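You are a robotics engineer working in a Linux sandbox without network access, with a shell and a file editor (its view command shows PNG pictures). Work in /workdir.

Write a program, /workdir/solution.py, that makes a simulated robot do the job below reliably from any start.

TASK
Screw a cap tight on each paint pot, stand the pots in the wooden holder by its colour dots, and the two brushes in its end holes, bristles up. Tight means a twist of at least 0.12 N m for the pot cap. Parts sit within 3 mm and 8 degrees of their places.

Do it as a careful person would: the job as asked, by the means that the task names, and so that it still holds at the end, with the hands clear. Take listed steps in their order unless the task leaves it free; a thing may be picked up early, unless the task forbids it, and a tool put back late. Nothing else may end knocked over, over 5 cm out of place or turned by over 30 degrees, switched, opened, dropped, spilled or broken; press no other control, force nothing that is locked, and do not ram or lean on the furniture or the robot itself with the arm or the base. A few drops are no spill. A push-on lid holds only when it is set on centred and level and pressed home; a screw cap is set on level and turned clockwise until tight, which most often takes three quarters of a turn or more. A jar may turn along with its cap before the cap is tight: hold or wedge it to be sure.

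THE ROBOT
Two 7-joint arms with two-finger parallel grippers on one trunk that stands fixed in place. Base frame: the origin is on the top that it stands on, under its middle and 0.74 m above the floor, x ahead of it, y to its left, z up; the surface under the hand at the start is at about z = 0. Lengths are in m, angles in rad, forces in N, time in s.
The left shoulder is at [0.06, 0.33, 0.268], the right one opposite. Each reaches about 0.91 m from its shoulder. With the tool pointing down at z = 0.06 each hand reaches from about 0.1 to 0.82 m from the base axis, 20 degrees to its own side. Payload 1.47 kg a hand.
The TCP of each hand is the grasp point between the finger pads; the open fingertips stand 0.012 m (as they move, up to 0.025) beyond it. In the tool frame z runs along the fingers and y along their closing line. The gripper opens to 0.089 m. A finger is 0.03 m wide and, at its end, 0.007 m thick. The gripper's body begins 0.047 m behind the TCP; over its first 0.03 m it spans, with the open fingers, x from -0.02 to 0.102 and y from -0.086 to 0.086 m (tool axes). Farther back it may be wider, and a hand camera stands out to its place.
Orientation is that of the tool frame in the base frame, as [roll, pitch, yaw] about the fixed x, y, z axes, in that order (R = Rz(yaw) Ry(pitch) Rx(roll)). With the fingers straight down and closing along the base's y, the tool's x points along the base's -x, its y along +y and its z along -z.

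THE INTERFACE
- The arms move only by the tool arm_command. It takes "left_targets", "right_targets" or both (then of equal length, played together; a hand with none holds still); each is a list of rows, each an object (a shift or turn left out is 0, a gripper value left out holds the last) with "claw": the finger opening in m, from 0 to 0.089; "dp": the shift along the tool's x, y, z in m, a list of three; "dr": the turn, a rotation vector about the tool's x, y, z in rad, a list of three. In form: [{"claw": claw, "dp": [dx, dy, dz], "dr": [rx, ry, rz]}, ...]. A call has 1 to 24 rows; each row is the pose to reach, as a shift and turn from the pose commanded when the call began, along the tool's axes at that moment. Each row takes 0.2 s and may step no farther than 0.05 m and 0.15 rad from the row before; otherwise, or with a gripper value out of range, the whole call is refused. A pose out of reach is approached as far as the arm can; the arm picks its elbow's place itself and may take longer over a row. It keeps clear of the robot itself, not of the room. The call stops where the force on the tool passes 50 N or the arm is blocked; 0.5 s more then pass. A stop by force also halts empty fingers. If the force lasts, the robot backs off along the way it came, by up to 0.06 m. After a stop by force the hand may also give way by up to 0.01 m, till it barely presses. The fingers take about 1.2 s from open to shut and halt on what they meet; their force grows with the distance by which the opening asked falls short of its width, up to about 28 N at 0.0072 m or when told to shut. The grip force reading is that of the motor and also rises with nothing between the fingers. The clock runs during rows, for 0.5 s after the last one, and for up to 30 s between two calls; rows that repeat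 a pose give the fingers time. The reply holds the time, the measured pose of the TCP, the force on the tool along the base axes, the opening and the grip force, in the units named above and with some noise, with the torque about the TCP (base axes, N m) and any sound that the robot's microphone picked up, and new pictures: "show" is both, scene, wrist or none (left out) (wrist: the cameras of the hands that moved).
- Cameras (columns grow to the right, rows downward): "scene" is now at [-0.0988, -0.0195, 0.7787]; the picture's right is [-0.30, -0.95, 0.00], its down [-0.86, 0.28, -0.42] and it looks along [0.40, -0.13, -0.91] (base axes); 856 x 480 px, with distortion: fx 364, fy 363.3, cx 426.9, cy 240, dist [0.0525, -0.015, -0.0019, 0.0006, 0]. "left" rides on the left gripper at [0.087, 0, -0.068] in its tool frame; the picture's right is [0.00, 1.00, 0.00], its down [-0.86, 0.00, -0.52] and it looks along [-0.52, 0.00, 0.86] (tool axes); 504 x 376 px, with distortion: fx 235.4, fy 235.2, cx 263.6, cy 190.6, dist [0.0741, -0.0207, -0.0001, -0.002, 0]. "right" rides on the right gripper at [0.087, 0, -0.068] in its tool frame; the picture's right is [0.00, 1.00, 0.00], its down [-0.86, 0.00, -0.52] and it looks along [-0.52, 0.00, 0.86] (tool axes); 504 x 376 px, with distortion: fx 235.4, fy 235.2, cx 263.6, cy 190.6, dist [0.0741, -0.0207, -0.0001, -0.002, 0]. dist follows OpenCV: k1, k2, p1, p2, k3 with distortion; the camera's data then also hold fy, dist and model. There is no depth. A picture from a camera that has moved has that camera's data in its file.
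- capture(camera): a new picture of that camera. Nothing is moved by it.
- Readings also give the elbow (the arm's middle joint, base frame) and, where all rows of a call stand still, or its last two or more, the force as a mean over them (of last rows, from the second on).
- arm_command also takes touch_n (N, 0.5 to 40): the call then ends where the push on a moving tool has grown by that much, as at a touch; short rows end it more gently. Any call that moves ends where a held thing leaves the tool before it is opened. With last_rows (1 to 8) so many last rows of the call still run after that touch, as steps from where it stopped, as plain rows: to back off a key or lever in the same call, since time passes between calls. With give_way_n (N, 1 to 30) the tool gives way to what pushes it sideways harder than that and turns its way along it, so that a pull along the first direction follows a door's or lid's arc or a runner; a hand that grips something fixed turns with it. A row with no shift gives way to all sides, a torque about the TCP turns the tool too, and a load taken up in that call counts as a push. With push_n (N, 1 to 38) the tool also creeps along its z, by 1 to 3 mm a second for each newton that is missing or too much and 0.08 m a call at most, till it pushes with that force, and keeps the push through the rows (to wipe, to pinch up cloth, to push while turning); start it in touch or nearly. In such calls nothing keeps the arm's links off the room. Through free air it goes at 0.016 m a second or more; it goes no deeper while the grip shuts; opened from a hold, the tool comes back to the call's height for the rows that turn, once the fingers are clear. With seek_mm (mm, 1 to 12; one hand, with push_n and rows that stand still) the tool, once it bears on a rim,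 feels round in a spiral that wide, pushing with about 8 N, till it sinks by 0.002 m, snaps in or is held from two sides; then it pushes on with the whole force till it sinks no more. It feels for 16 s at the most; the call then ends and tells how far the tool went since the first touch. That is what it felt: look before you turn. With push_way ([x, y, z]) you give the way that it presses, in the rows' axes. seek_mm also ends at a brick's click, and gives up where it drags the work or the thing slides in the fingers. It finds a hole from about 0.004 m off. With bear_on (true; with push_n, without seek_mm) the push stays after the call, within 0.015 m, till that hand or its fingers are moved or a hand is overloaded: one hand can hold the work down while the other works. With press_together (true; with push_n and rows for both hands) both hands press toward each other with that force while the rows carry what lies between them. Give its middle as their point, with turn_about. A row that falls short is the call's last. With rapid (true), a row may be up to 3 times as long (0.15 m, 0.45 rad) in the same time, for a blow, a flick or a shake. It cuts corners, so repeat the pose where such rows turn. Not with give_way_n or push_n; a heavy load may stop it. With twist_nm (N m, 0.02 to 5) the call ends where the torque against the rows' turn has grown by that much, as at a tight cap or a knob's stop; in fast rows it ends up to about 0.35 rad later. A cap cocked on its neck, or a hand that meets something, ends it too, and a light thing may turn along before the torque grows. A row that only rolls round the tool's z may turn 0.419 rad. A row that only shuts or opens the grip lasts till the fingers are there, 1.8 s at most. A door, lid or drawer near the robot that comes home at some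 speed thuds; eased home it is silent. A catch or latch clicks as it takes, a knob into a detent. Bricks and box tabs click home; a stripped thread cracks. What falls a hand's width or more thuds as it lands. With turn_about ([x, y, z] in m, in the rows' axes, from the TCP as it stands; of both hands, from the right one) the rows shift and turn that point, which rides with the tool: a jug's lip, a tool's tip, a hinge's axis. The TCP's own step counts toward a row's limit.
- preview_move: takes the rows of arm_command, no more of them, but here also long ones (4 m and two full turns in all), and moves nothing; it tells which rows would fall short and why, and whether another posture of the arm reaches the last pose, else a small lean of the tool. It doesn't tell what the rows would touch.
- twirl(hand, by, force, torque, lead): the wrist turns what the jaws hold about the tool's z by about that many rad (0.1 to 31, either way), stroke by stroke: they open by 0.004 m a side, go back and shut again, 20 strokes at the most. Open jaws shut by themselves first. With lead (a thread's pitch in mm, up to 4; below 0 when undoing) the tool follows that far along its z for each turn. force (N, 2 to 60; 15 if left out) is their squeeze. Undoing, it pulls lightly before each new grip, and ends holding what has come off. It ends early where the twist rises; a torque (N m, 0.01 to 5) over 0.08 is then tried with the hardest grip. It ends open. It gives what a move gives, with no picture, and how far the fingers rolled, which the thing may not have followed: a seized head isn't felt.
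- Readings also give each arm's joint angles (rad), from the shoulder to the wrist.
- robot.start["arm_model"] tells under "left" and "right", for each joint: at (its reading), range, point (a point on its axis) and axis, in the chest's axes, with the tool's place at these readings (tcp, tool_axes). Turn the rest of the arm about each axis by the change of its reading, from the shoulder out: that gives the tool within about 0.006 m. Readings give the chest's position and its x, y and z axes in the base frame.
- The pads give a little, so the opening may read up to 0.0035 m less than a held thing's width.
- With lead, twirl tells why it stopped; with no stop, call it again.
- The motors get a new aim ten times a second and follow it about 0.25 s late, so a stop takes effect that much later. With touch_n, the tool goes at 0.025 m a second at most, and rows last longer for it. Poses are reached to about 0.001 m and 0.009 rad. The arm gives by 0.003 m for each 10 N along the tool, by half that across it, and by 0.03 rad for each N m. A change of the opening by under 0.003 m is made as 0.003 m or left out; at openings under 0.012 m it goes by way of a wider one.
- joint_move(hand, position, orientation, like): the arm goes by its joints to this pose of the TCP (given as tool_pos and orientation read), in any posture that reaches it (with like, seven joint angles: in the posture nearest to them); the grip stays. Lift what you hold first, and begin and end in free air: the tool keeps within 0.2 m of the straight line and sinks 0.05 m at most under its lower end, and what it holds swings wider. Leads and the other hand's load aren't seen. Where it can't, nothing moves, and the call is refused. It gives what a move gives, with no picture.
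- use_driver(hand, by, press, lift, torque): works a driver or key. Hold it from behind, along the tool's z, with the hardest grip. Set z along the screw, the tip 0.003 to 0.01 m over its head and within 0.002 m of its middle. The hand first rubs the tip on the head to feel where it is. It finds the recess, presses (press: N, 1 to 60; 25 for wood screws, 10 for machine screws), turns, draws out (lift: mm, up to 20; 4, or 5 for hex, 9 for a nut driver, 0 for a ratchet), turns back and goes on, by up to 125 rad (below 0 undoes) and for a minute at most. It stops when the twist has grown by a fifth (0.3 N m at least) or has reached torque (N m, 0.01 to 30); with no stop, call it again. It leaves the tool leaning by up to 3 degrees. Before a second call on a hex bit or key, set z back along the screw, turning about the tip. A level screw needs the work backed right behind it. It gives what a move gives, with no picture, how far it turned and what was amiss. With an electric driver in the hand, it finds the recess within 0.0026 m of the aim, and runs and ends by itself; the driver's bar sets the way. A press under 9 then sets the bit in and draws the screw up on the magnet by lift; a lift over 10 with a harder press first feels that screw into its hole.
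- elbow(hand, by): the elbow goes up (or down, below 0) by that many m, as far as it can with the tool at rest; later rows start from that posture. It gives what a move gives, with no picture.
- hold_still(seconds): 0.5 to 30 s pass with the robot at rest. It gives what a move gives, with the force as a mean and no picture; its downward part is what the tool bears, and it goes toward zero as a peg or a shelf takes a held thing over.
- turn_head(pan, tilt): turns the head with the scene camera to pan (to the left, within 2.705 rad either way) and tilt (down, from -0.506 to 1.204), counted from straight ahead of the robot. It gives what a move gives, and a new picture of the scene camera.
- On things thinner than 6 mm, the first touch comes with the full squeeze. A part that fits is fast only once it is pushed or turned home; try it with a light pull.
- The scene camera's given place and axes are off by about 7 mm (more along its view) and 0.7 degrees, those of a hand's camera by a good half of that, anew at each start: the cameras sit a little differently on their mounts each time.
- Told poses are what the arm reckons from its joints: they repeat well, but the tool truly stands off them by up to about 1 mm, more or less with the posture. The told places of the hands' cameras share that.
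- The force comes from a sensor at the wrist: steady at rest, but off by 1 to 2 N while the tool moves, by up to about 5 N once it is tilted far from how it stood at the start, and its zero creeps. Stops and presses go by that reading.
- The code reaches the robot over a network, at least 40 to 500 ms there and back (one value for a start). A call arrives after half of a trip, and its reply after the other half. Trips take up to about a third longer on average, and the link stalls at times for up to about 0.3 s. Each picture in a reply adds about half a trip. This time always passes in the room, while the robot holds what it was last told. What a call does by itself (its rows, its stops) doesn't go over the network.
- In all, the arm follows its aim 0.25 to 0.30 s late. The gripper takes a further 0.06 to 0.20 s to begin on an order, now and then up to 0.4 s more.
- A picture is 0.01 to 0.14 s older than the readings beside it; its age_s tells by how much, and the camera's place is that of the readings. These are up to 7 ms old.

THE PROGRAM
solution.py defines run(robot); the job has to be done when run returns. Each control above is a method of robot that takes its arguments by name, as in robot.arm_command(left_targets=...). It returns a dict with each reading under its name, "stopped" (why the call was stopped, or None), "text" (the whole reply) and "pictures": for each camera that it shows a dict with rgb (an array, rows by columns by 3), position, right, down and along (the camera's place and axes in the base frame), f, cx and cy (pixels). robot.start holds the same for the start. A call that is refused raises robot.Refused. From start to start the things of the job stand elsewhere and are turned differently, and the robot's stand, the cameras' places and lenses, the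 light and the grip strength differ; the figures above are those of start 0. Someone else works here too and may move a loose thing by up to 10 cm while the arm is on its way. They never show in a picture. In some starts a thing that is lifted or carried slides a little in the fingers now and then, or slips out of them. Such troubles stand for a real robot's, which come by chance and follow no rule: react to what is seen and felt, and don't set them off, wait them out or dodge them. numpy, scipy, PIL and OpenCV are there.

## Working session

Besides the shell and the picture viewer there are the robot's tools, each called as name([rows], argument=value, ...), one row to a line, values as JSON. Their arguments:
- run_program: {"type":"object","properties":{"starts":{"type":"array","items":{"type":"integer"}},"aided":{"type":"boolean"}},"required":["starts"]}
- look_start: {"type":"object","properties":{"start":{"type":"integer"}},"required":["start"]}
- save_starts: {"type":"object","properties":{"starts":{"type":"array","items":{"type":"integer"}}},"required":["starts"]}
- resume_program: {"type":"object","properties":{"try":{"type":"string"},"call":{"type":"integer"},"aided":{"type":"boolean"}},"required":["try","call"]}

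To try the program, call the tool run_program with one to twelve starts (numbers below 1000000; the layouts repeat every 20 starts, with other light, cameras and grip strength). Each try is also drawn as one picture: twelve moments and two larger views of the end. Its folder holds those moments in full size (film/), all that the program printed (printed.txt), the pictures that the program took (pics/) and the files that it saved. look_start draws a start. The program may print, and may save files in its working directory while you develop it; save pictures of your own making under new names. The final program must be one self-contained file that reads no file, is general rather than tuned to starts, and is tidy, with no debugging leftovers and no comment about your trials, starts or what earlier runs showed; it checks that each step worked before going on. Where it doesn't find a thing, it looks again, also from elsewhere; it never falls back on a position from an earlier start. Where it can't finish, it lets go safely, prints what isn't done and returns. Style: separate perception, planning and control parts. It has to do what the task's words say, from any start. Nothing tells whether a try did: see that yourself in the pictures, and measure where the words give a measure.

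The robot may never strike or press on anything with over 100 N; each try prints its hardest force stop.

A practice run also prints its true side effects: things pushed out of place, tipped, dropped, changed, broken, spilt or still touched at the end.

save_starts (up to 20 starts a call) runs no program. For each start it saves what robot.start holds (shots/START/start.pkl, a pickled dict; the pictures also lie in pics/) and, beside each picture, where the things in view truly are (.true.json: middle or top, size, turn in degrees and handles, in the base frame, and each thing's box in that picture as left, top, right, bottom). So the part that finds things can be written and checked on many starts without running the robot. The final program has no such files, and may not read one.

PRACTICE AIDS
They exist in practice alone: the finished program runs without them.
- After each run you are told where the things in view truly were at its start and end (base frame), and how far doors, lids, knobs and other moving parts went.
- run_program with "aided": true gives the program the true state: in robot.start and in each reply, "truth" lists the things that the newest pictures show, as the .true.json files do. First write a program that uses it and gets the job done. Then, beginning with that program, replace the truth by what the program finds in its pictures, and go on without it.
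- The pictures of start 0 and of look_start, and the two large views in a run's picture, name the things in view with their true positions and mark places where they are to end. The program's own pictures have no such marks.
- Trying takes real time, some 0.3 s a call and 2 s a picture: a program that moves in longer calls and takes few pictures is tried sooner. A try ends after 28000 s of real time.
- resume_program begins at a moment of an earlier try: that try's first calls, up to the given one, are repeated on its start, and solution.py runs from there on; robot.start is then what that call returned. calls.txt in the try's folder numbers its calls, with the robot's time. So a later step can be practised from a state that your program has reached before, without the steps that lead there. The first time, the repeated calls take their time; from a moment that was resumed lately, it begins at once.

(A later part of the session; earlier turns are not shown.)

run_program(starts=[0,9,22,37], aided=true)

```text
start 0: the program ran to its end; ended at 296 s after 166 calls; force stops 0; side effects: none; picture: runs/013_start0/film.png
truly, at the start (base frame, m): paint pot middle [0.409, -0.159, 0.031], turned -90.0 degrees; paint pot middle [0.406, 0.054, 0.031], turned 86.0 degrees; paint pot middle [0.395, -0.312, 0.031], turned 163.0 degrees; paint pot middle [0.409, -0.091, 0.031], turned -80.0 degrees; paint pot middle [0.409, -0.228, 0.031], turned -103.0 degrees; paint pot middle [0.389, -0.009, 0.031], turned -54.0 degrees; chubby brush middle [0.308, 0.11, 0.025], turned -90.0 degrees; chubby brush middle [0.308, -0.36, 0.025], turned -90.0 degrees; pot cap middle [0.1, 0.038, 0.007], turned -102.0 degrees; pot cap middle [0.214, -0.023, 0.016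], turned 130.0 degrees; pot cap middle [0.156, -0.115, 0.016], turned -64.0 degrees; pot cap middle [0.159, -0.193, 0.016], turned 94.0 degrees; pot cap middle [0.239, -0.24, 0.016], turned 5.0 degrees; pot cap middle [0.179, -0.282, 0.016], turned 6.0 degrees; paints leaflet middle [0.571, -0.125, 0.142], turned -90.0 degrees; paint holder middle [0.307, -0.125, 0.021], turned -90.0 degrees
truly, at the end (base frame, m): paint pot middle [0.428, -0.129, 0.031], turned 90.0 degrees; paint pot middle [0.406, 0.054, 0.031], turned 86.0 degrees; paint pot middle [0.395, -0.312, 0.031], turned 163.0 degrees; paint pot middle [0.409, -0.091, 0.031], turned -80.0 degrees; paint pot middle [0.409, -0.228, 0.031], turned -103.0 degrees; paint pot middle [0.389, -0.009, 0.031], turned -54.0 degrees; chubby brush middle [0.308, 0.11, 0.025], turned -90.0 degrees; chubby brush middle [0.308, -0.36, 0.025], turned -90.0 degrees; pot cap middle [0.395, 0.102, 0.016], turned 86.0 degrees; pot cap middle [0.214, -0.023, 0.016], turned 130.0 degrees; pot cap middle [0.156, -0.115, 0.016], turned -64.0 degrees; pot cap middle [0.428, -0.129, 0.049], turned 123.0 degrees; pot cap middle [0.239, -0.24, 0.016], turned 5.0 degrees; pot cap middle [0.179, -0.282, 0.016], turned 6.0 degrees; paints project board middle [0.412, -0.125, 0.013], turned -90.0 degrees; paint holder middle [0.307, -0.125, 0.021], turned -90.0 degrees
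131 setback while trying to tighten the yellow pot: the left fingers shut to 0.0000 m, not on what was meant
288 setback while trying to cap the orange pot: the right arm did not get there: out of reach
293 setback while trying to look at the kit: there is no clear path
296 setback while trying to look at the kit: there is no clear path
296 the hands could not be parked: there is no clear path
296 not done: cap the orange pot; tighten the orange pot; cap the red pot; tighten the red pot; cap the pink pot; tighten the pink pot; cap the blue pot; tighten the blue pot; cap the brown pot; tighten the brown pot; stand the yellow pot in the holder; stand the orange pot in the holder; stand the red pot in the holder; stand the pink pot in the holder; stand the blue pot in the holder; stand the brown pot in the holder; stand a brush in the first end hole; stand a brush in the second end hole

start 9: the program ran to its end; ended at 1105 s after 680 calls; force stops 0; side effects: none; picture: runs/013_start9/film.png
truly, at the start (base frame, m): paint pot middle [0.459, -0.109, 0.031], turned -90.0 degrees; paint pot middle [0.481, 0.125, 0.031], turned -33.0 degrees; paint pot middle [0.459, -0.231, 0.031], turned 114.0 degrees; paint pot middle [0.459, -0.041, 0.031], turned -80.0 degrees; paint pot middle [0.459, -0.177, 0.031], turned -103.0 degrees; paint pot middle [0.459, 0.028, 0.031], turned -74.0 degrees; chubby brush middle [0.358, 0.16, 0.025], turned -90.0 degrees; chubby brush middle [0.358, -0.31, 0.025], turned -90.0 degrees; pot cap middle [0.24, 0.132, 0.016], turned 44.0 degrees; pot cap middle [0.287, 0.045, 0.016], turned 170.0 degrees; pot cap middle [0.216, -0.001, 0.016], turned 160.0 degrees; pot cap middle [0.257, -0.109, 0.016], turned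 -150.0 degrees; pot cap middle [0.265, -0.177, 0.016], turned -110.0 degrees; pot cap middle [0.221, -0.243, 0.016], turned -152.0 degrees; paints leaflet middle [0.621, -0.075, 0.142], turned -90.0 degrees; paint holder middle [0.357, -0.075, 0.021], turned -90.0 degrees
truly, at the end (base frame, m): paint pot middle [0.364, 0.031, 0.037], turned -90.0 degrees; paint pot middle [0.366, -0.011, 0.037], turned 129.0 degrees; paint pot middle [0.366, -0.054, 0.037], turned 143.0 degrees; paint pot middle [0.366, -0.095, 0.037], turned 107.0 degrees; paint pot middle [0.367, -0.137, 0.037], turned 93.0 degrees; paint pot middle [0.366, -0.179, 0.037], turned -87.0 degrees; chubby brush middle [0.364, 0.073, 0.086], turned -120.0 degrees; chubby brush middle [0.358, -0.31, 0.025], turned -90.0 degrees; pot cap middle [0.366, -0.011, 0.055], turned 11.0 degrees; pot cap middle [0.366, -0.179, 0.055], turned -8.0 degrees; pot cap middle [0.366, -0.095, 0.055], turned 128.0 degrees; pot cap middle [0.364, 0.031, 0.055], turned 44.0 degrees; pot cap middle [0.367, -0.137, 0.055], turned -79.0 degrees; pot cap middle [0.366, -0.054, 0.055], turned 88.0 degrees; paint holder middle [0.359, -0.075, 0.021], turned -89.0 degrees; paints project board middle [0.462, -0.075, 0.013], turned -90.0 degrees
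85 setback while trying to cap the yellow pot: the cap is not seen in the fingers
480 setback while trying to cap the pink pot: the pink pot is not where it was
1101 setback while trying to stand a brush in the first end hole: the right arm did not get there: out of reach
1103 setback while trying to look at the kit: the right arm did not get there: out of reach
1105 the hands could not be parked: the right arm did not get there: out of reach
1105 not done: stand the yellow pot in the holder; stand the orange pot in the holder; stand a brush in the second end hole

start 22: the program ran to its end; ended at 1155 s after 679 calls; force stops 0; side effects: none; picture: runs/013_start22/film.png
truly, at the start (base frame, m): paint pot middle [0.488, -0.05, 0.031], turned 131.0 degrees; paint pot middle [0.459, 0.146, 0.031], turned -86.0 degrees; paint pot middle [0.427, -0.19, 0.031], turned 155.0 degrees; paint pot middle [0.485, 0.018, 0.031], turned 61.0 degrees; paint pot middle [0.459, -0.127, 0.031], turned -103.0 degrees; paint pot middle [0.459, 0.078, 0.031], turned -74.0 degrees; chubby brush middle [0.358, 0.21, 0.025], turned -90.0 degrees; chubby brush middle [0.358, -0.26, 0.025], turned -90.0 degrees; pot cap middle [0.216, 0.144, 0.016], turned -179.0 degrees; pot cap middle [0.231, 0.077, 0.016], turned 107.0 degrees; pot cap middle [0.289, -0.003, 0.016], turned -79.0 degrees; pot cap middle [0.291, -0.068, 0.016], turned -174.0 degrees; pot cap middle [0.241, -0.125, 0.016], turned 16.0 degrees; pot cap middle [0.282, -0.209, 0.016], turned -152.0 degrees; paint holder middle [0.357, -0.025, 0.021], turned -90.0 degrees; paints project board middle [0.462, -0.025, 0.013], turned -90.0 degrees
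truly, at the end (base frame, m): paint pot middle [0.365, 0.07, 0.037], turned 164.0 degrees; paint pot middle [0.364, 0.028, 0.037], turned -87.0 degrees; paint pot middle [0.363, -0.015, 0.037], turned -89.0 degrees; paint pot middle [0.364, -0.056, 0.037], turned 1.0 degrees; paint pot middle [0.364, -0.098, 0.037], turned 91.0 degrees; paint pot middle [0.369, -0.136, 0.053], turned 152.0 degrees; chubby brush middle [0.357, 0.21, 0.025], turned -90.0 degrees; chubby brush middle [0.358, -0.26, 0.025], turned -90.0 degrees; pot cap middle [0.364, 0.028, 0.055], turned -30.0 degrees; pot cap middle [0.364, -0.144, 0.037], turned 178.0 degrees; pot cap middle [0.364, -0.056, 0.055], turned 55.0 degrees; pot cap middle [0.365, 0.07, 0.055], turned 9.0 degrees; pot cap middle [0.364, -0.098, 0.055], turned 60.0 degrees; pot cap middle [0.363, -0.015, 0.055], turned 159.0 degrees; blue tape gun middle [0.313, 0.677, 0.029], turned 5.0 degrees
790 setback while trying to stand the yellow pot in the holder: the yellow pot is not where it was
1002 setback while trying to stand a brush in the first end hole: joint_move was refused: it found no way there; nothing moved
1081 setback while trying to stand the yellow pot in the holder: the right arm did not get there: out of reach
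1149 setback while trying to stand the yellow pot in the holder: the yellow pot is not where it was
1154 not done: stand the yellow pot in the holder; stand the orange pot in the holder; stand the red pot in the holder; stand the pink pot in the holder; stand the blue pot in the holder; stand the brown pot in the holder; stand a brush in the first end hole; stand a brush in the second end hole

start 37: the program ran to its end; ended at 452 s after 227 calls; force stops 0; side effects: none; picture: runs/013_start37/film.png
truly, at the start (base frame, m): paint pot middle [0.424, -0.062, 0.031], turned 164.0 degrees; paint pot middle [0.392, 0.135, 0.031], turned -36.0 degrees; paint pot middle [0.375, -0.166, 0.031], turned 119.0 degrees; paint pot middle [0.396, 0.013, 0.031], turned 55.0 degrees; paint pot middle [0.439, -0.118, 0.031], turned 160.0 degrees; paint pot middle [0.409, 0.078, 0.031], turned -74.0 degrees; chubby brush middle [0.308, 0.21, 0.025], turned -90.0 degrees; chubby brush middle [0.308, -0.26, 0.025], turned -90.0 degrees; pot cap middle [0.142, 0.104, 0.014], turned 62.0 degrees; pot cap middle [0.152, 0.045, 0.016], turned 101.0 degrees; pot cap middle [0.21, 0.026, 0.016], turned 27.0 degrees; pot cap middle [0.135, -0.042, 0.012], turned 158.0 degrees; pot cap middle [0.142, -0.126, 0.014], turned 36.0 degrees; pot cap middle [0.179, -0.196, 0.016], turned -45.0 degrees; paints leaflet middle [0.571, -0.025, 0.142], turned -90.0 degrees; paints project board middle [0.412, -0.025, 0.013], turned -90.0 degrees
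truly, at the end (base frame, m): paint pot middle [0.421, -0.062, 0.031], turned 165.0 degrees; paint pot middle [0.392, 0.135, 0.031], turned -37.0 degrees; paint pot middle [0.375, -0.166, 0.031], turned 119.0 degrees; paint pot middle [0.396, 0.013, 0.031], turned 55.0 degrees; paint pot middle [0.439, -0.118, 0.031], turned 160.0 degrees; paint pot middle [0.409, 0.078, 0.031], turned -74.0 degrees; chubby brush middle [0.308, 0.21, 0.025], turned -90.0 degrees; chubby brush middle [0.308, -0.26, 0.025], turned -90.0 degrees; pot cap middle [0.141, 0.101, 0.013], turned 62.0 degrees; pot cap middle [0.152, 0.045, 0.016], turned 101.0 degrees; pot cap middle [0.21, 0.026, 0.016], turned 27.0 degrees; pot cap middle [0.421, -0.062, 0.049], turned 55.0 degrees; pot cap middle [0.142, -0.126, 0.014], turned 36.0 degrees; pot cap middle [0.179, -0.196, 0.016], turned -45.0 degrees; blue tape gun middle [0.263, 0.677, 0.029], turned 5.0 degrees
192 setback while trying to cap the orange pot: the orange pot is not where it was
279 setback while trying to cap the orange pot: the cap does not go home
360 setback while trying to cap the orange pot: the orange pot is not where it was
438 setback while trying to cap the orange pot: the orange pot is not where it was
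452 not done: cap the orange pot; tighten the orange pot; cap the red pot; tighten the red pot; cap the pink pot; tighten the pink pot; cap the blue pot; tighten the blue pot; cap the brown pot; tighten the brown pot; stand the yellow pot in the holder; stand the orange pot in the holder; stand the red pot in the holder; stand the pink pot in the holder; stand the blue pot in the holder; stand the brown pot in the holder; stand a brush in the first end hole; stand a brush in the second end hole
```

```bash
cd /workdir && ls runs/013_start0 && grep -v "^         [a-z]" runs/013_start0/log.txt | sed -n '13,200p' | cut -c1-175 | awk '!/travel/ || NR<30' | head -110
```

```text
calls.txt
film
film.png
log.txt
pics
printed.txt
solution.py
  34.4 #24    travel r [ 329.4 -113.1  150. ] az166 tilt0 c0.06 o88 q[ 0.7 -0.3  0.   2.6  0.   0.9 -2.2]
  37.4 #27    _calibrate: mounts [ 1.7 -3.3 -0.3 -1.2  4.1 -1.2] [-4.5 -0.6 -2.6 -1.7 -0.4  3.5] [ -0.4   2.   -8.9  -0.1  -3.5 -12. ] mat [ 413.2 -126.9    9. ] 0.063
  37.4 #27    take_stock: holder [ 307.3 -125.7   33. ] -0.2 ['yellow', 'orange', 'red', 'pink', 'blue', 'brown']
  37.4 #27  >>> cap the yellow pot
  37.4 #27  take 
  37.4 #27    travel r [ 340.1 -570.   250. ] az0 tilt0 c0.00 o88 q[-0.7 -0.4  0.   2.3 -0.   1.2 -0.7]
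  69.2 #29    travel l [ 156.7 -194.    38.2] az30 tilt15 c1.83 o52 q[1.3 0.5 0.  2.  0.4 0.6 1.5]
  74.9 #33    track: cap [ 159.4 -193.8   15.5] t0 err [ 0.4 -0.8 -0.5] tilt 0
  81.3 #36    clasp: left 0.0343 tool [ 157.6 -195.4   37.9]
  81.3 #36  lift 
  82.6 #38    check_load: grip [ 6.  -1.  21.9] z [-13.5  -0.5 -55.7] cap [ 158.4 -195.8   55. ] t1 err [-1.6 -1.8 -1. ] tilt 0
  82.6 #38  place 
  82.6 #38    travel l [ 409.6 -160.4   75.1] az60 tilt14 c0.29 o46 q[0.9 0.6 0.  1.7 0.3 0.8 1.7]
  85.1 #39    line_up 
  85.1 #40      check_load: grip [ 8.1 -0.7 19.6] z [-16.4  -0.3 -54.9] cap [ 412.2 -158.4   83.9] t3 err [ 1.2 -0.4  0.9] tilt 1
  85.1 #40      track: yellow pot0 [ 409.9 -160.8   31. ] t0 err [ 0.9 -1.8 -0. ] tilt 0
  86.7 #42      check_load: grip [ 8.2 -0.7 19.2] z [-16.2  -0.4 -54.9] cap [ 412.5 -161.4   63. ] t0 err [ 1.5 -0.4  1. ] tilt 2
  86.7 #42      track: yellow pot0 [ 409.4 -160.7   31. ] t0 err [ 0.4 -1.7 -0. ] tilt 0
  88.4 #43    stop arm_command stopped in row 4 (left hand): the force on the tool changed by as much
  89.3 #44    line_up 
  89.3 #45      check_load: grip [ 8.3 -0.7 19.1] z [-16.3  -0.6 -54.9] cap [ 411.2 -161.3   62.8] t1 err [ 1.2 -0.3  1.8] tilt 2
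  89.3 #45      track: yellow pot0 [ 410.  -161.2   31. ] t0 err [ 0.  -1.2 -0. ] tilt 0
  89.3 #45    lower: False off [-0.4  0.8 10.8] F [-0.1 -0.1  0.1]
  90.8 #46    stop arm_command stopped in row 3 (left hand): the force on the tool changed by as much
  91.7 #47    line_up 
  91.7 #48      check_load: grip [ 8.1 -0.7 19.3] z [-16.7  -0.7 -54.8] cap [ 411.6 -161.7   63.3] t0 err [1.6 0.3 1.3] tilt 2
  91.7 #48      track: yellow pot0 [ 410.1 -161.3   31. ] t0 err [ 0.1 -1.3 -0. ] tilt 0
  91.7 #48    lower: False off [ 0.   0.4 11.1] F [-0.4  0.2  0.1]
  93.7 #49    stop arm_command stopped in row 6 (left hand): the force on the tool changed by as much
  93.7 #49    lower: True off [ 0.4 -1.1  2.7] F [0.  0.  0.5]
  93.7 #49    let_go 
  96.0 #51  >>> tighten the yellow pot
  96.0 #51  take 
 100.9 #56    track: yellow pot1 [ 410.9 -164.8   34.1] t0 err [ 0.9 -0.8 -0. ] tilt 0
 105.5 #59    clasp: left 0.0340 tool [ 411.1 -165.    68.9]
 105.5 #59  run_down 
 112.5 #62    take_again 
 118.0 #66      clasp: left 0.0340 tool [ 410.9 -165.    68.5]
 125.0 #69    take_again 
 130.8 #73  >>> setback while trying to tighten the yellow pot: the left fingers shut to 0.0000 m, not on what was meant
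 130.8 #73  clear_hands 
 133.2 #75  survey 
 162.6 #95    take_stock: holder [ 307.4 -125.4   33. ] -0.2 ['yellow', 'orange', 'red', 'pink', 'blue', 'brown']
 162.6 #95  >>> tighten the yellow pot
 162.6 #95  take 
 187.9 #98    track: yellow pot1 [ 426.9 -134.8   33.3] t1 err [-0.   0.2 -0.8] tilt 0
 192.1 #101    clasp: right 0.0343 tool [ 427.2 -134.8   67.5]
 192.1 #101  run_down 
 195.8 #103    take_again 
 200.0 #106      clasp: right 0.0340 tool [ 427.5 -134.8   66.9]
 203.9 #108    take_again 
 207.6 #111      clasp: right 0.0340 tool [ 427.5 -134.6   66.2]
 211.4 #113    take_again 
 215.4 #116      clasp: right 0.0340 tool [ 427.  -134.6   65.4]
 219.1 #118    take_again 
 223.1 #121      clasp: right 0.0340 tool [ 427.3 -134.7   64.9]
 226.8 #123    take_again 
 230.8 #126      clasp: right 0.0340 tool [ 427.5 -134.4   64.5]
 234.5 #128  lift 
 235.7 #130    check_load: grip [ 4.8  0.5 33. ] z [  0.6  -0.7 -57.3] yellow pot2 [ 428.5 -130.7   72.2] t1 err [-0.5 -0.7  0. ] tilt 0
 239.0 #132  check_load: grip [ 4.9  0.4 32.9] z [  0.5  -0.5 -57.3] yellow pot2 [266.3 -47.4 182.6] t1 err [0.3 0.6 0.4] tilt 0
 243.4 #135  check_load: grip [ 4.8  0.4 32.9] z [  0.6  -0.3 -57.3] yellow pot2 [266.6 -47.4 182.6] t1 err [-0.4  0.6  0.4] tilt 0
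 250.4 #137  clasp: left 0.0312 tool [266.9 -35.3 170.9]
 250.4 #137  tighten 
 257.3 #143  check_load: grip [ 4.5  0.4 33. ] z [  1.1  -0.1 -57.3] yellow pot2 [268.6 -45.8 182.4] t1 err [0.6 0.2 0.2] tilt 0
 260.2 #144  put_back 
 265.2 #146    stop arm_command stopped in row 10 (right hand): the force on the tool changed by as mu
 265.2 #146    let_go 
 267.7 #148  >>> cap the orange pot
 267.7 #148  take 
 275.8 #153    track: cap [99.3 37.6  6.5] t0 err [-0.7 -0.4 -0.5] tilt 0
 282.4 #156    clasp: right 0.0343 tool [101.5  41.2  30.7]
 282.4 #156  lift 
 283.7 #158    check_load: grip [ 9.8  0.4 22.3] z [-28.9  -0.3 -49.5] cap [99.5 39.3 47.3] t0 err [-0.5  0.3  0.3] tilt 0
 283.7 #158  place 
 286.4 #159    line_up 
 286.4 #160      check_load: grip [ 4.3  0.4 37.5] z [-51.5  -0.4 -25.2] cap [407.3  40.1  71.1] t34 err [  0.3 -11.9  -9.9] tilt 0
 286.4 #160      track: orange pot0 [406.1  53.3  31. ] t0 err [ 0.1 -0.7 -0. ] tilt 0
 288.4 #161  >>> setback while trying to cap the orange pot: the right arm did not get there: out of reach
 288.4 #161  clear_hands 
 288.4 #161    put_back 
 290.7 #162    stop arm_command stopped in row 6 (right hand): the force on the tool changed by as muc
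 293.3 #164  survey 
 293.3 #164  >>> setback while trying to look at the kit: there is no clear path
 293.3 #164  clear_hands 
 295.6 #166  survey 
 295.6 #166  >>> setback while trying to look at the kit: there is no clear path
 295.6 #166  clear_hands 
 295.6 #166  >>> the hands could not be parked: there is no clear path
 295.6 #166  >>> not done: cap the orange pot; tighten the orange pot; cap the red pot; tighten the red pot; cap the pink pot; tighten the pink pot; cap the blue pot; tighten 
 295.6 #166  cpu 59.1
```

```bash
cd /workdir && sed -n '66,84p' runs/013_start0/calls.txt | cut -c1-260; cat runs/013_start0/printed.txt | cut -c1-100 | head -5; ls runs/013_start0/pics | grep png | tr '\n' ' '
```

```text
66 118.0 s arm_command
67 123.1 s arm_command
68 124.1 s arm_command
69 125.0 s arm_command
70 126.0 s arm_command
71 128.3 s arm_command
72 129.1 s arm_command
73 130.8 s arm_command
74 132.2 s arm_command
75 133.2 s arm_command
76 134.6 s arm_command
77 138.3 s joint_move
78 138.4 s capture
79 141.6 s joint_move
80 141.7 s capture
81 143.7 s joint_move
82 143.8 s capture
83 146.4 s joint_move
84 146.6 s capture
131 setback while trying to tighten the yellow pot: the left fingers shut to 0.0000 m, not on what w
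288 setback while trying to cap the orange pot: the right arm did not get there: out of reach
293 setback while trying to look at the kit: there is no clear path
296 setback while trying to look at the kit: there is no clear path
296 the hands could not be parked: there is no clear path
000_left.png 000_right.png 000_scene.png 004_scene.png 006_left.png 010_left.png 013_left.png 017_left.png 022_right.png 025_right.png 029_right.png 032_right.png 040_left.png 046_left.png 049_left.png 051_left.png 054_left.png 058_left.png 067_left.png 095_scene.png 097_left.png 099_left.png 102_left.png 104_left.png 108_right.png 110_right.png 112_right.png 114_right.png 118_right.png 154_right.png 156_right.png 160_right.png 169_right.png 180_right.png 185_right.png 187_right.png 
```

View /workdir/runs/013_start0/film.png

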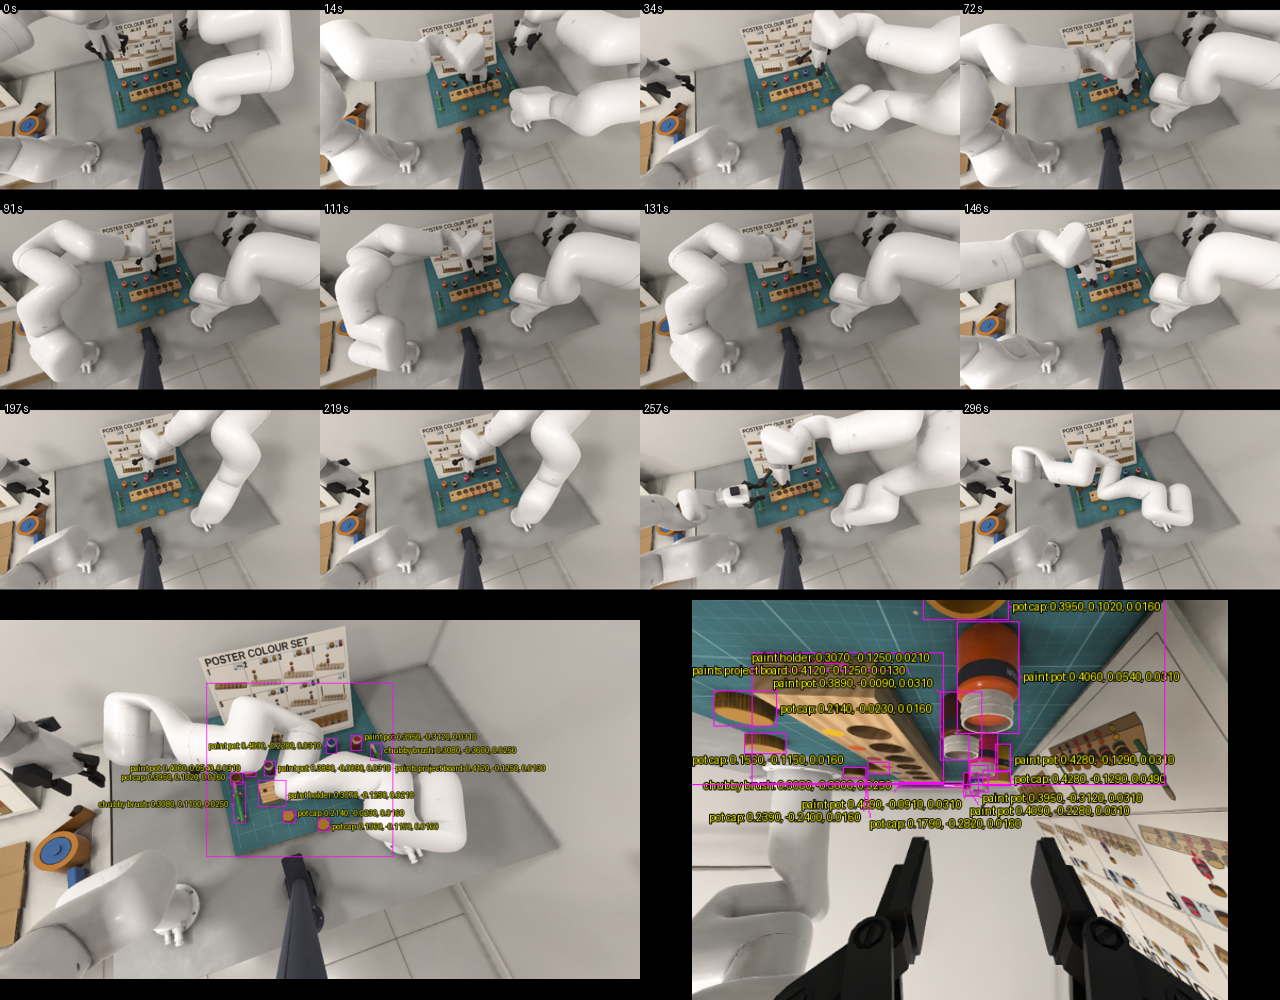

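```bash
cd /workdir; wc -l src/*.py; cat build.py; cat src/a_base.py src/b_view.py
```

```text
  198 src/a_base.py
  243 src/b_view.py
  145 src/c_shape.py
  137 src/d_holder.py
  202 src/e_world.py
  117 src/f_chain.py
  232 src/g_plan.py
  139 src/h_arm.py
  331 src/i_work.py
   85 src/j_job.py
 1829 total
"""python3 build.py [patch files...]: concatenates src (and dev patches) into solution.py"""
import glob,sys
s=''.join(open(f).read() for f in sorted(glob.glob('/workdir/src/[a-z]_*.py')))
for p in sys.argv[1:]: s+='\n\n'+open(p).read()
compile(s,'solution.py','exec'); open('/workdir/solution.py','w').write(s); print(len(s.splitlines()),'lines')
"""Paint set: cap the six pots, stand them in the holder by colour, stand the brushes in its end holes.

Parts of this file:
  geometry    small helpers and the sizes of the kit and of the hand
  perception  pictures -> places of the mat, holder, pots, caps and brushes
  planning    arm kinematics, clearances, choice of hand, grasp and path
  control     motion of one arm; the skills; the job
Lengths are in m, angles in rad, all in the robot's base frame unless said otherwise.
"""
import copy
import itertools
import math
from collections import Counter
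from dataclasses import dataclass, field
from enum import IntEnum
from functools import partial

import cv2
import numpy as np
from scipy.optimize import linear_sum_assignment
from scipy.spatial.transform import Rotation

# ======================================================================================
# Geometry
# ======================================================================================

X, Y, UP = np.eye(3)

MAT_TOP = 0.009
MAT_SIZE = np.array([0.53, 0.56])
LEAFLET_WIDTH, LEAFLET_TOP, LEAFLET_LEAN = 0.42, 0.274, math.radians(29)
HOLDER_SIZE = np.array([0.068, 0.330, 0.024])
HOLDER_TOP = MAT_TOP + HOLDER_SIZE[2]
HOLE_DEPTH = 0.018
# Middles of the holder's marks, from the middle of its top; its x points from the dots to the sockets.
SOCKETS = np.array([[0.007, 0.042 * (2.5 - i), 0.0] for i in range(6)])
DOTS = SOCKETS - [0.0295, 0.0, 0.0]
END_HOLES = np.array([[0.007, 0.148, 0.0], [0.007, -0.148, 0.0]])
NECK_DEPTH = 0.007          # how far a cap goes over the neck before its thread bears
THREAD_LEAD = 0.003 / math.tau
FINGER_HALF_WIDTH = 0.015
WIDE_OPEN = 0.088


class Setback(Exception):
    """A step did not go as planned; the job looks at everything again and goes on from there."""


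def unit(v):
    v = np.asarray(v, float)
    return v / (np.linalg.norm(v, axis=-1, keepdims=True) + 1e-12)


def norm(v):
    return float(np.linalg.norm(v))


def wrap(angle):
    return (angle + math.pi) % math.tau - math.pi


def turn(vector):
    """Rotation matrix of a rotation vector."""
    return cv2.Rodrigues(np.asarray(vector, float))[0]


def turn_of(matrix):
    """Rotation vector of a rotation matrix."""
    return Rotation.from_matrix(matrix).as_rotvec()


def heading(azimuth):
    return np.array([math.cos(azimuth), math.sin(azimuth), 0.0])


def azimuth_of(v):
    return math.atan2(v[1], v[0])


def at_height(point, z):
    return np.array([point[0], point[1], z], float)


def apart(a, b):
    """Distance seen from above."""
    return math.hypot(a[0] - b[0], a[1] - b[1])


def angle_between(a, b):
    return math.acos(float(np.clip(unit(a) @ unit(b), -1.0, 1.0)))


def swing(a, b):
    """Rotation vector of the shortest turn that takes direction a to direction b."""
    normal = np.cross(a, b)
    if norm(normal) < 1e-9:
        normal = np.cross(a, X if abs(a[0]) < 0.9 else Y)
    return unit(normal) * angle_between(a, b)


def ramp(value, zero, one):
    return np.clip((value - zero) / (one - zero), 0.0, 1.0)


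@dataclass(frozen=True, eq=False)
class Pose:
    """A frame: its origin, and its axes as the columns of a matrix."""
    pos: np.ndarray
    axes: np.ndarray

    @staticmethod
    def along(pos, z):
        """The frame with that z axis whose y axis lies level."""
        tilt = angle_between(UP, z)
        return Pose(np.asarray(pos, float), turn(azimuth_of(z) * UP) @ turn(tilt * Y) if tilt > 0.02 else np.eye(3))

    @property
    def z(self):
        return self.axes[:, 2]

    @property
    def tilt(self):
        return angle_between(UP, self.z)

    def place(self, points):
        return points @ self.axes.T + self.pos

    def local(self, points):
        return (points - self.pos) @ self.axes

    def __matmul__(self, inner):
        return Pose(self.place(inner.pos), self.axes @ inner.axes)

    def inverse(self):
        return Pose(-self.pos @ self.axes, self.axes.T)

    def shifted(self, by):
        return Pose(self.pos + by, self.axes)

    def turned(self, vector, about=None):
        about, matrix = self.pos if about is None else about, turn(vector)
        return Pose(about + matrix @ (self.pos - about), matrix @ self.axes)


def between(a, b, share):
    return Pose(a.pos + share * (b.pos - a.pos), turn(share * turn_of(b.axes @ a.axes.T)) @ a.axes)


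def turn_between(a, b):
    return norm(turn_of(b.axes @ a.axes.T))


def stacked(poses):
    return np.array([pose.pos for pose in poses]), np.array([pose.axes for pose in poses])


@dataclass(frozen=True, eq=False)
class Solid:
    """A box, or a cylinder about its z axis, given by its half sizes."""
    pose: Pose
    half: tuple
    cylinder: bool = False

    def distance(self, points):
        p = np.abs(self.pose.local(points))
        out = p - self.half
        if self.cylinder:
            out = np.stack([np.hypot(p[..., 0], p[..., 1]) - self.half[0], out[..., 2]], -1)
        return np.linalg.norm(np.maximum(out, 0), axis=-1) + np.minimum(out.max(-1), 0)

    def hides(self, eye, points):
        start = self.pose.local(eye)
        way = self.pose.local(points) - start + 1e-12
        near, far = (-np.sign(way) * self.half - start) / way, (np.sign(way) * self.half - start) / way
        enter, leave = np.maximum(near.max(-1), 0.0), np.minimum(far.min(-1), 1.0)
        if not self.cylinder:
            return enter < leave
        closest = np.clip(-(way[..., :2] @ start[:2]) / np.sum(way[..., :2] ** 2, -1), enter, leave)
        return (enter < leave) & (np.linalg.norm(start[:2] + closest[..., None] * way[..., :2], axis=-1) < self.half[0])


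def level_pose(x, y, z, yaw=0.0):
    return Pose(np.array([x, y, z], float), turn(yaw * UP))


def hand_axes(camera_azimuth, lean=0.0):
    """Fingers down with the camera towards an azimuth; a lean above 0 raises the camera's side."""
    return turn(camera_azimuth * UP) @ turn(-lean * Y) @ np.diag([1.0, -1.0, -1.0])


def fingertip(opening):
    """How far the fingertips stand beyond the TCP: they swing on links of 55 mm."""
    return math.sqrt(0.055 ** 2 - (opening / 2 - 0.0089) ** 2) - 0.030


def finger_thickness(behind_tip):
    return np.interp(behind_tip, [0.0, 0.012, 0.035, 0.058, 0.085], [0.007, 0.009, 0.014, 0.034, 0.042])


# ======================================================================================
# Perception
# ======================================================================================

MAT_RGB = np.array([55.0, 90.0, 97.0])       # the cutting mat serves as the white reference
WOOD_RGB = np.array([190.0, 160.0, 115.0])
PAINTS = {"yellow": (230, 190, 40), "orange": (220, 100, 50), "red": (160, 40, 45),
          "pink": (220, 60, 110), "blue": (50, 70, 160), "brown": (90, 55, 45)}
COLOURS = {   # hue and its tolerance in degrees, range of saturation, range of value
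    "yellow": (46.5, 3.5, (0.55, 1.0), (55, 999)),
    "orange": (18.5, 4.0, (0.64, 1.0), (70, 999)),
    "red": (0.0, 5.0, (0.55, 1.0), (35, 999)),
    "pink": (341.0, 6.0, (0.50, 1.0), (50, 999)),
    "blue": (222.0, 9.0, (0.50, 1.0), (30, 999)),
    "brown": (15.0, 6.0, (0.22, 0.56), (22, 105)),
    "cap": (35.0, 3.5, (0.55, 1.0), (45, 999)),
    "wood": (32.0, 7.0, (0.30, 0.50), (80, 999)),
    "green": (132.0, 16.0, (0.30, 1.0), (30, 999)),
    "bristle": (45.0, 12.0, (0.18, 0.40), (85, 999)),
    "mat": (190.0, 12.0, (0.28, 0.70), (25, 999)),
    "white": (0.0, 180.0, (0.0, 0.20), (85, 999)),
    "black": (0.0, 180.0, (0.0, 1.0), (0, 50)),
}

TINTS = {**PAINTS, "cap": (200, 135, 45), "green": (60, 150, 80), "bristle": (200, 185, 140),
         "white": (200, 200, 200), "black": (35, 35, 35), "mat": MAT_RGB}


def colour_step(before, after):
    """The direction in RGB of an edge between two colours, whatever their shading; zero if one is not known."""
    if not (before and after):
        return np.zeros(3)
    if {before, after} & {"white", "black"}:
        return unit(np.subtract(TINTS[after], TINTS[before]))
    return unit(unit(TINTS[after]) - unit(TINTS[before]))


class View:
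    """One picture, colour-balanced, with the pose and lens of its camera.

    For a hand's camera, `tool` is the hand's pose and `opening` that of its fingers.
    """

    def __init__(self, picture, mount=np.zeros(6), tool=None, opening=0.0):
        self.focal = np.array([picture["f"], picture.get("fy", picture["f"])])
        self.centre = np.array([picture["cx"], picture["cy"]])
        self.dist = np.array(picture.get("dist", np.zeros(5)), float)
        self.told_pos = np.array(picture["position"], float)
        self.told_axes = np.array([picture[k] for k in ("right", "down", "along")], float)
        self.tool, self.opening = tool, opening
        self.screens = []
        self.rgb = self._balanced(np.ascontiguousarray(picture["rgb"], np.uint8))
        self._hsv = cv2.split(cv2.cvtColor(self.rgb, cv2.COLOR_RGB2HSV))
        self._likeness = {}
        self._mount(mount)

    @staticmethod
    def _balanced(rgb):
        hue, sat, val = cv2.split(cv2.cvtColor(rgb[::2, ::2], cv2.COLOR_RGB2HSV))
        mat = (hue > 76) & (hue < 104) & (sat > 55) & (val > 35)
        gain = MAT_RGB / np.median(rgb[::2, ::2][mat], axis=0) if mat.sum() > 500 else np.ones(3)
        return cv2.GaussianBlur((rgb * gain).astype(np.float32), (0, 0), 0.6)

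    def _mount(self, mount):
        self.pos = self.told_pos + mount[:3] @ self.told_axes
        self.axes = turn(mount[3:]) @ self.told_axes

    def remounted(self, mount):
        """The same picture with the camera shifted and turned (6 numbers, in its own axes)."""
        other = copy.copy(self)
        other._mount(mount)
        return other

    def among(self, solids):
        """The same picture, knowing that these solids may stand in the way."""
        other = copy.copy(self)
        other.screens = list(solids)
        return other

    def likeness(self, colour):
        """An image of how much each pixel looks like a colour, from 0 to 1."""
        if colour not in self._likeness:
            centre, tolerance, (sat_low, sat_high), (val_low, val_high) = COLOURS[colour]
            hue, sat, val = self._hsv
            off = np.abs((hue - centre + 180) % 360 - 180)
            self._likeness[colour] = (
                ramp(off, tolerance + 5, tolerance)
                * ramp(sat, sat_low - 0.18, sat_low) * ramp(sat, sat_high + 0.15, sat_high)
                * ramp(val, 0.6 * val_low - 1, val_low) * ramp(val, 1.5 * val_high, val_high)).astype(np.float32)
        return self._likeness[colour]

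    def project(self, points):
        """Pixels of points; those far outside the field of view land far outside the picture."""
        c = (np.asarray(points) - self.pos) @ self.axes.T
        depth = np.maximum(c[..., 2], 1e-4)
        x, y = np.clip(c[..., 0] / depth, -3, 3), np.clip(c[..., 1] / depth, -3, 3)
        k1, k2, p1, p2, k3 = self.dist
        r2 = np.minimum(x * x + y * y, 3.0)
        gain = 1 + r2 * (k1 + r2 * (k2 + r2 * k3))
        lens = np.stack([x * gain + 2 * p1 * x * y + p2 * (r2 + 2 * x * x),
                         y * gain + p1 * (r2 + 2 * y * y) + 2 * p2 * x * y], -1)
        return lens * self.focal + self.centre

    def shows(self, points, margin=2):
        """Which points are in the picture and not hidden."""
        height, width = self.rgb.shape[:2]
        pixels = self.project(points)
        shown = np.all((pixels >= margin) & (pixels <= np.array([width, height]) - 1 - margin), axis=-1)
        for screen in self.screens:
            shown &= ~screen.hides(self.pos, points)
        return shown if self.tool is None else shown & ~self._behind_fingers(points)

    def _behind_fingers(self, points):
        eye = self.tool.local(self.pos)
        sight = self.tool.local(points) - eye
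        hidden = np.zeros(points.shape[:-1], bool)
        for x in np.linspace(-FINGER_HALF_WIDTH, FINGER_HALF_WIDTH, 7):
            share = (x - eye[0]) / np.minimum(sight[..., 0], -1e-6)
            in_finger = np.abs(eye[1] + share * sight[..., 1]) - self.opening / 2
            behind_tip = fingertip(self.opening) - (eye[2] + share * sight[..., 2])
            hidden |= ((share < 1) & (behind_tip > -0.002) & (in_finger > -0.0002)
                       & (in_finger < finger_thickness(behind_tip) + 0.003))
        return hidden

    def slide(self, point, heights):
        """The points at these heights that are seen in the same direction as a point."""
        return self.pos + np.multiply.outer((heights - self.pos[2]) / (point[2] - self.pos[2]), point - self.pos)

    def sample(self, pixels, image=None):
        """Values of the picture (or of an image of its size) at an array of pixels; 0 outside."""
        image = self.rgb if image is None else image
        flat = np.asarray(pixels, np.float32).reshape(-1, 2)
        grid = np.resize(flat, (len(flat) // 1024 + 1, 1024, 2))
        values = cv2.remap(image, grid, None, cv2.INTER_LINEAR).reshape(-1, *image.shape[2:])
        return values[:len(flat)].reshape(*np.shape(pixels)[:-1], *image.shape[2:])

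    def like(self, colour, points):
        return self.sample(self.project(points), self.likeness(colour))


@dataclass
class Outline:
    """Points on the edges of a body, with the edges' directions there."""
    points: np.ndarray
    along: np.ndarray
    inward: np.ndarray       # across the edge, the way in which the colour step is counted
    step: np.ndarray         # direction of that step in RGB; zero where any change of colour will do

    @staticmethod
    def join(parts):
        return Outline(*(np.concatenate([getattr(part, name) for part in parts])
                         for name in ("points", "along", "inward", "step")))

    def only(self, keep):
        return Outline(self.points[keep], self.along[keep], self.inward[keep], self.step[keep])

    def placed(self, pose):
        return Outline(pose.place(self.points), self.along @ pose.axes.T, self.inward @ pose.axes.T, self.step)


def spokes(count):
    """Level unit vectors, evenly spread."""
    angles = (np.arange(count) + 0.5) * math.tau / count
    return np.stack([np.cos(angles), np.sin(angles), np.zeros(count)], 1)


def circle(centre, radius, count, step=(0, 0, 0)):
    out = spokes(count)
    return Outline(centre + radius * out, np.cross(UP, out), -out, np.tile(unit(step), (count, 1)))


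def segment(a, b, count, inward=(0, 0, 0), step=(0, 0, 0)):
    share = (np.arange(count)[:, None] + 0.5) / count
    return Outline(a + share * (b - a), *(np.tile(unit(v), (count, 1)) for v in (b - a, inward, step)))


def find_edges(view, outline, reach):
    """Looks up to `reach` pixels to either side of each outline point for its colour step.

    Returns the pixels found, the edges' normals and the strengths of the steps.
    """
    pixels = view.project(outline.points)
    along = unit(view.project(outline.points + 2e-4 * outline.along) - pixels)
    normal = along[:, ::-1] * [-1, 1]
    inward = view.project(outline.points + 2e-4 * outline.inward) - pixels
    normal *= np.where(np.sum(normal * inward, -1) < 0, -1, 1)[:, None]
    offsets = np.arange(-reach - 1.5, reach + 1.51, 0.5)
    line = pixels[:, None] + offsets[:, None] * normal[:, None]
    colours = sum(view.sample(line + shift * along[:, None]) for shift in (-1, 0, 1)) / 3
    change = (colours[:, 4:] - colours[:, :-4]) / 2
    slope = np.linalg.norm(change, axis=-1)
    alike = np.where(outline.step.any(1)[:, None], np.einsum("nkc,nc->nk", unit(change), outline.step), 1.0)
    offsets = offsets[2:-2]
    peak = (slope[:, 1:-1] >= slope[:, :-2]) & (slope[:, 1:-1] >= slope[:, 2:])
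    merit = (slope * np.interp(alike, [-0.3, 0.1, 0.4], [0.05, 0.35, 1.0]))[:, 1:-1]
    merit *= peak * np.exp(-0.35 * (offsets[1:-1] / reach) ** 2)
    rows, best = np.arange(len(pixels)), merit.argmax(1) + 1
    before, top, after = (slope[rows, best + k] for k in (-1, 0, 1))
    shift = offsets[best] + 0.25 * np.clip((before - after) / np.minimum(before - 2 * top + after, -1e-6), -1, 1)
    return pixels + shift[:, None] * normal, normal, np.maximum(merit[rows, best - 1], 0)


@dataclass
class Fit:
    values: np.ndarray
    support: float           # share of the visible outline that lies on a matching edge
    count: int               # number of outline points in sight


def fit_outline(outline_for, staging, start, spread, reaches=(6, 4, 2.5, 1.5), faint=2.0):
    """Moves a body until its outline lies on the edges in the pictures.

    outline_for(eye) is the body's outline in its own frame; staging(values) is a list of
    (view, pose of the body); spread is how far each value is thought to be off.
    """
    start, spread = np.array(start, float), np.array(spread, float)
    values = start.copy()
    for reach in reaches:
        outlines, edges = [], []
        for view, pose in staging(values):
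            outline = outline_for(pose.local(view.pos))
            outlines.append(outline.only(view.shows(pose.place(outline.points), reach + 3)))
            edges.append(find_edges(view, outlines[-1].placed(pose), reach))
        found, normal, strength = (np.concatenate(part) for part in zip(*edges))
        if len(found) < 8:
            return Fit(values, 0.0, len(found))

        def across_edges(trial):
            pixels = [view.project(pose.place(o.points)) for (view, pose), o in zip(staging(trial), outlines)]
            return np.sum((np.concatenate(pixels) - found) * normal, -1)

        miss = -across_edges(values)
        slopes = np.stack([(across_edges(values + 1e-3 * nudge) + miss) / 1e-3 for nudge in np.diag(spread)], 1)
        trust = ramp(strength, faint, 4 * faint)
        off, change = (values - start) / spread, np.zeros(len(values))
        for scale in (1.0, 0.5, 0.3, 0.2, 0.2):
            weight = trust / (1 + ((miss - slopes @ change) / max(scale * reach, 0.6)) ** 2) ** 2 / 0.7 ** 2
            weighted = slopes.T * weight
            change = np.linalg.solve(weighted @ slopes + np.eye(len(values)), weighted @ miss - off)
        values = values + change * spread
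    return Fit(values, float(np.mean((trust > 0) & (np.abs(miss - slopes @ change) < 0.9))), len(found))
```

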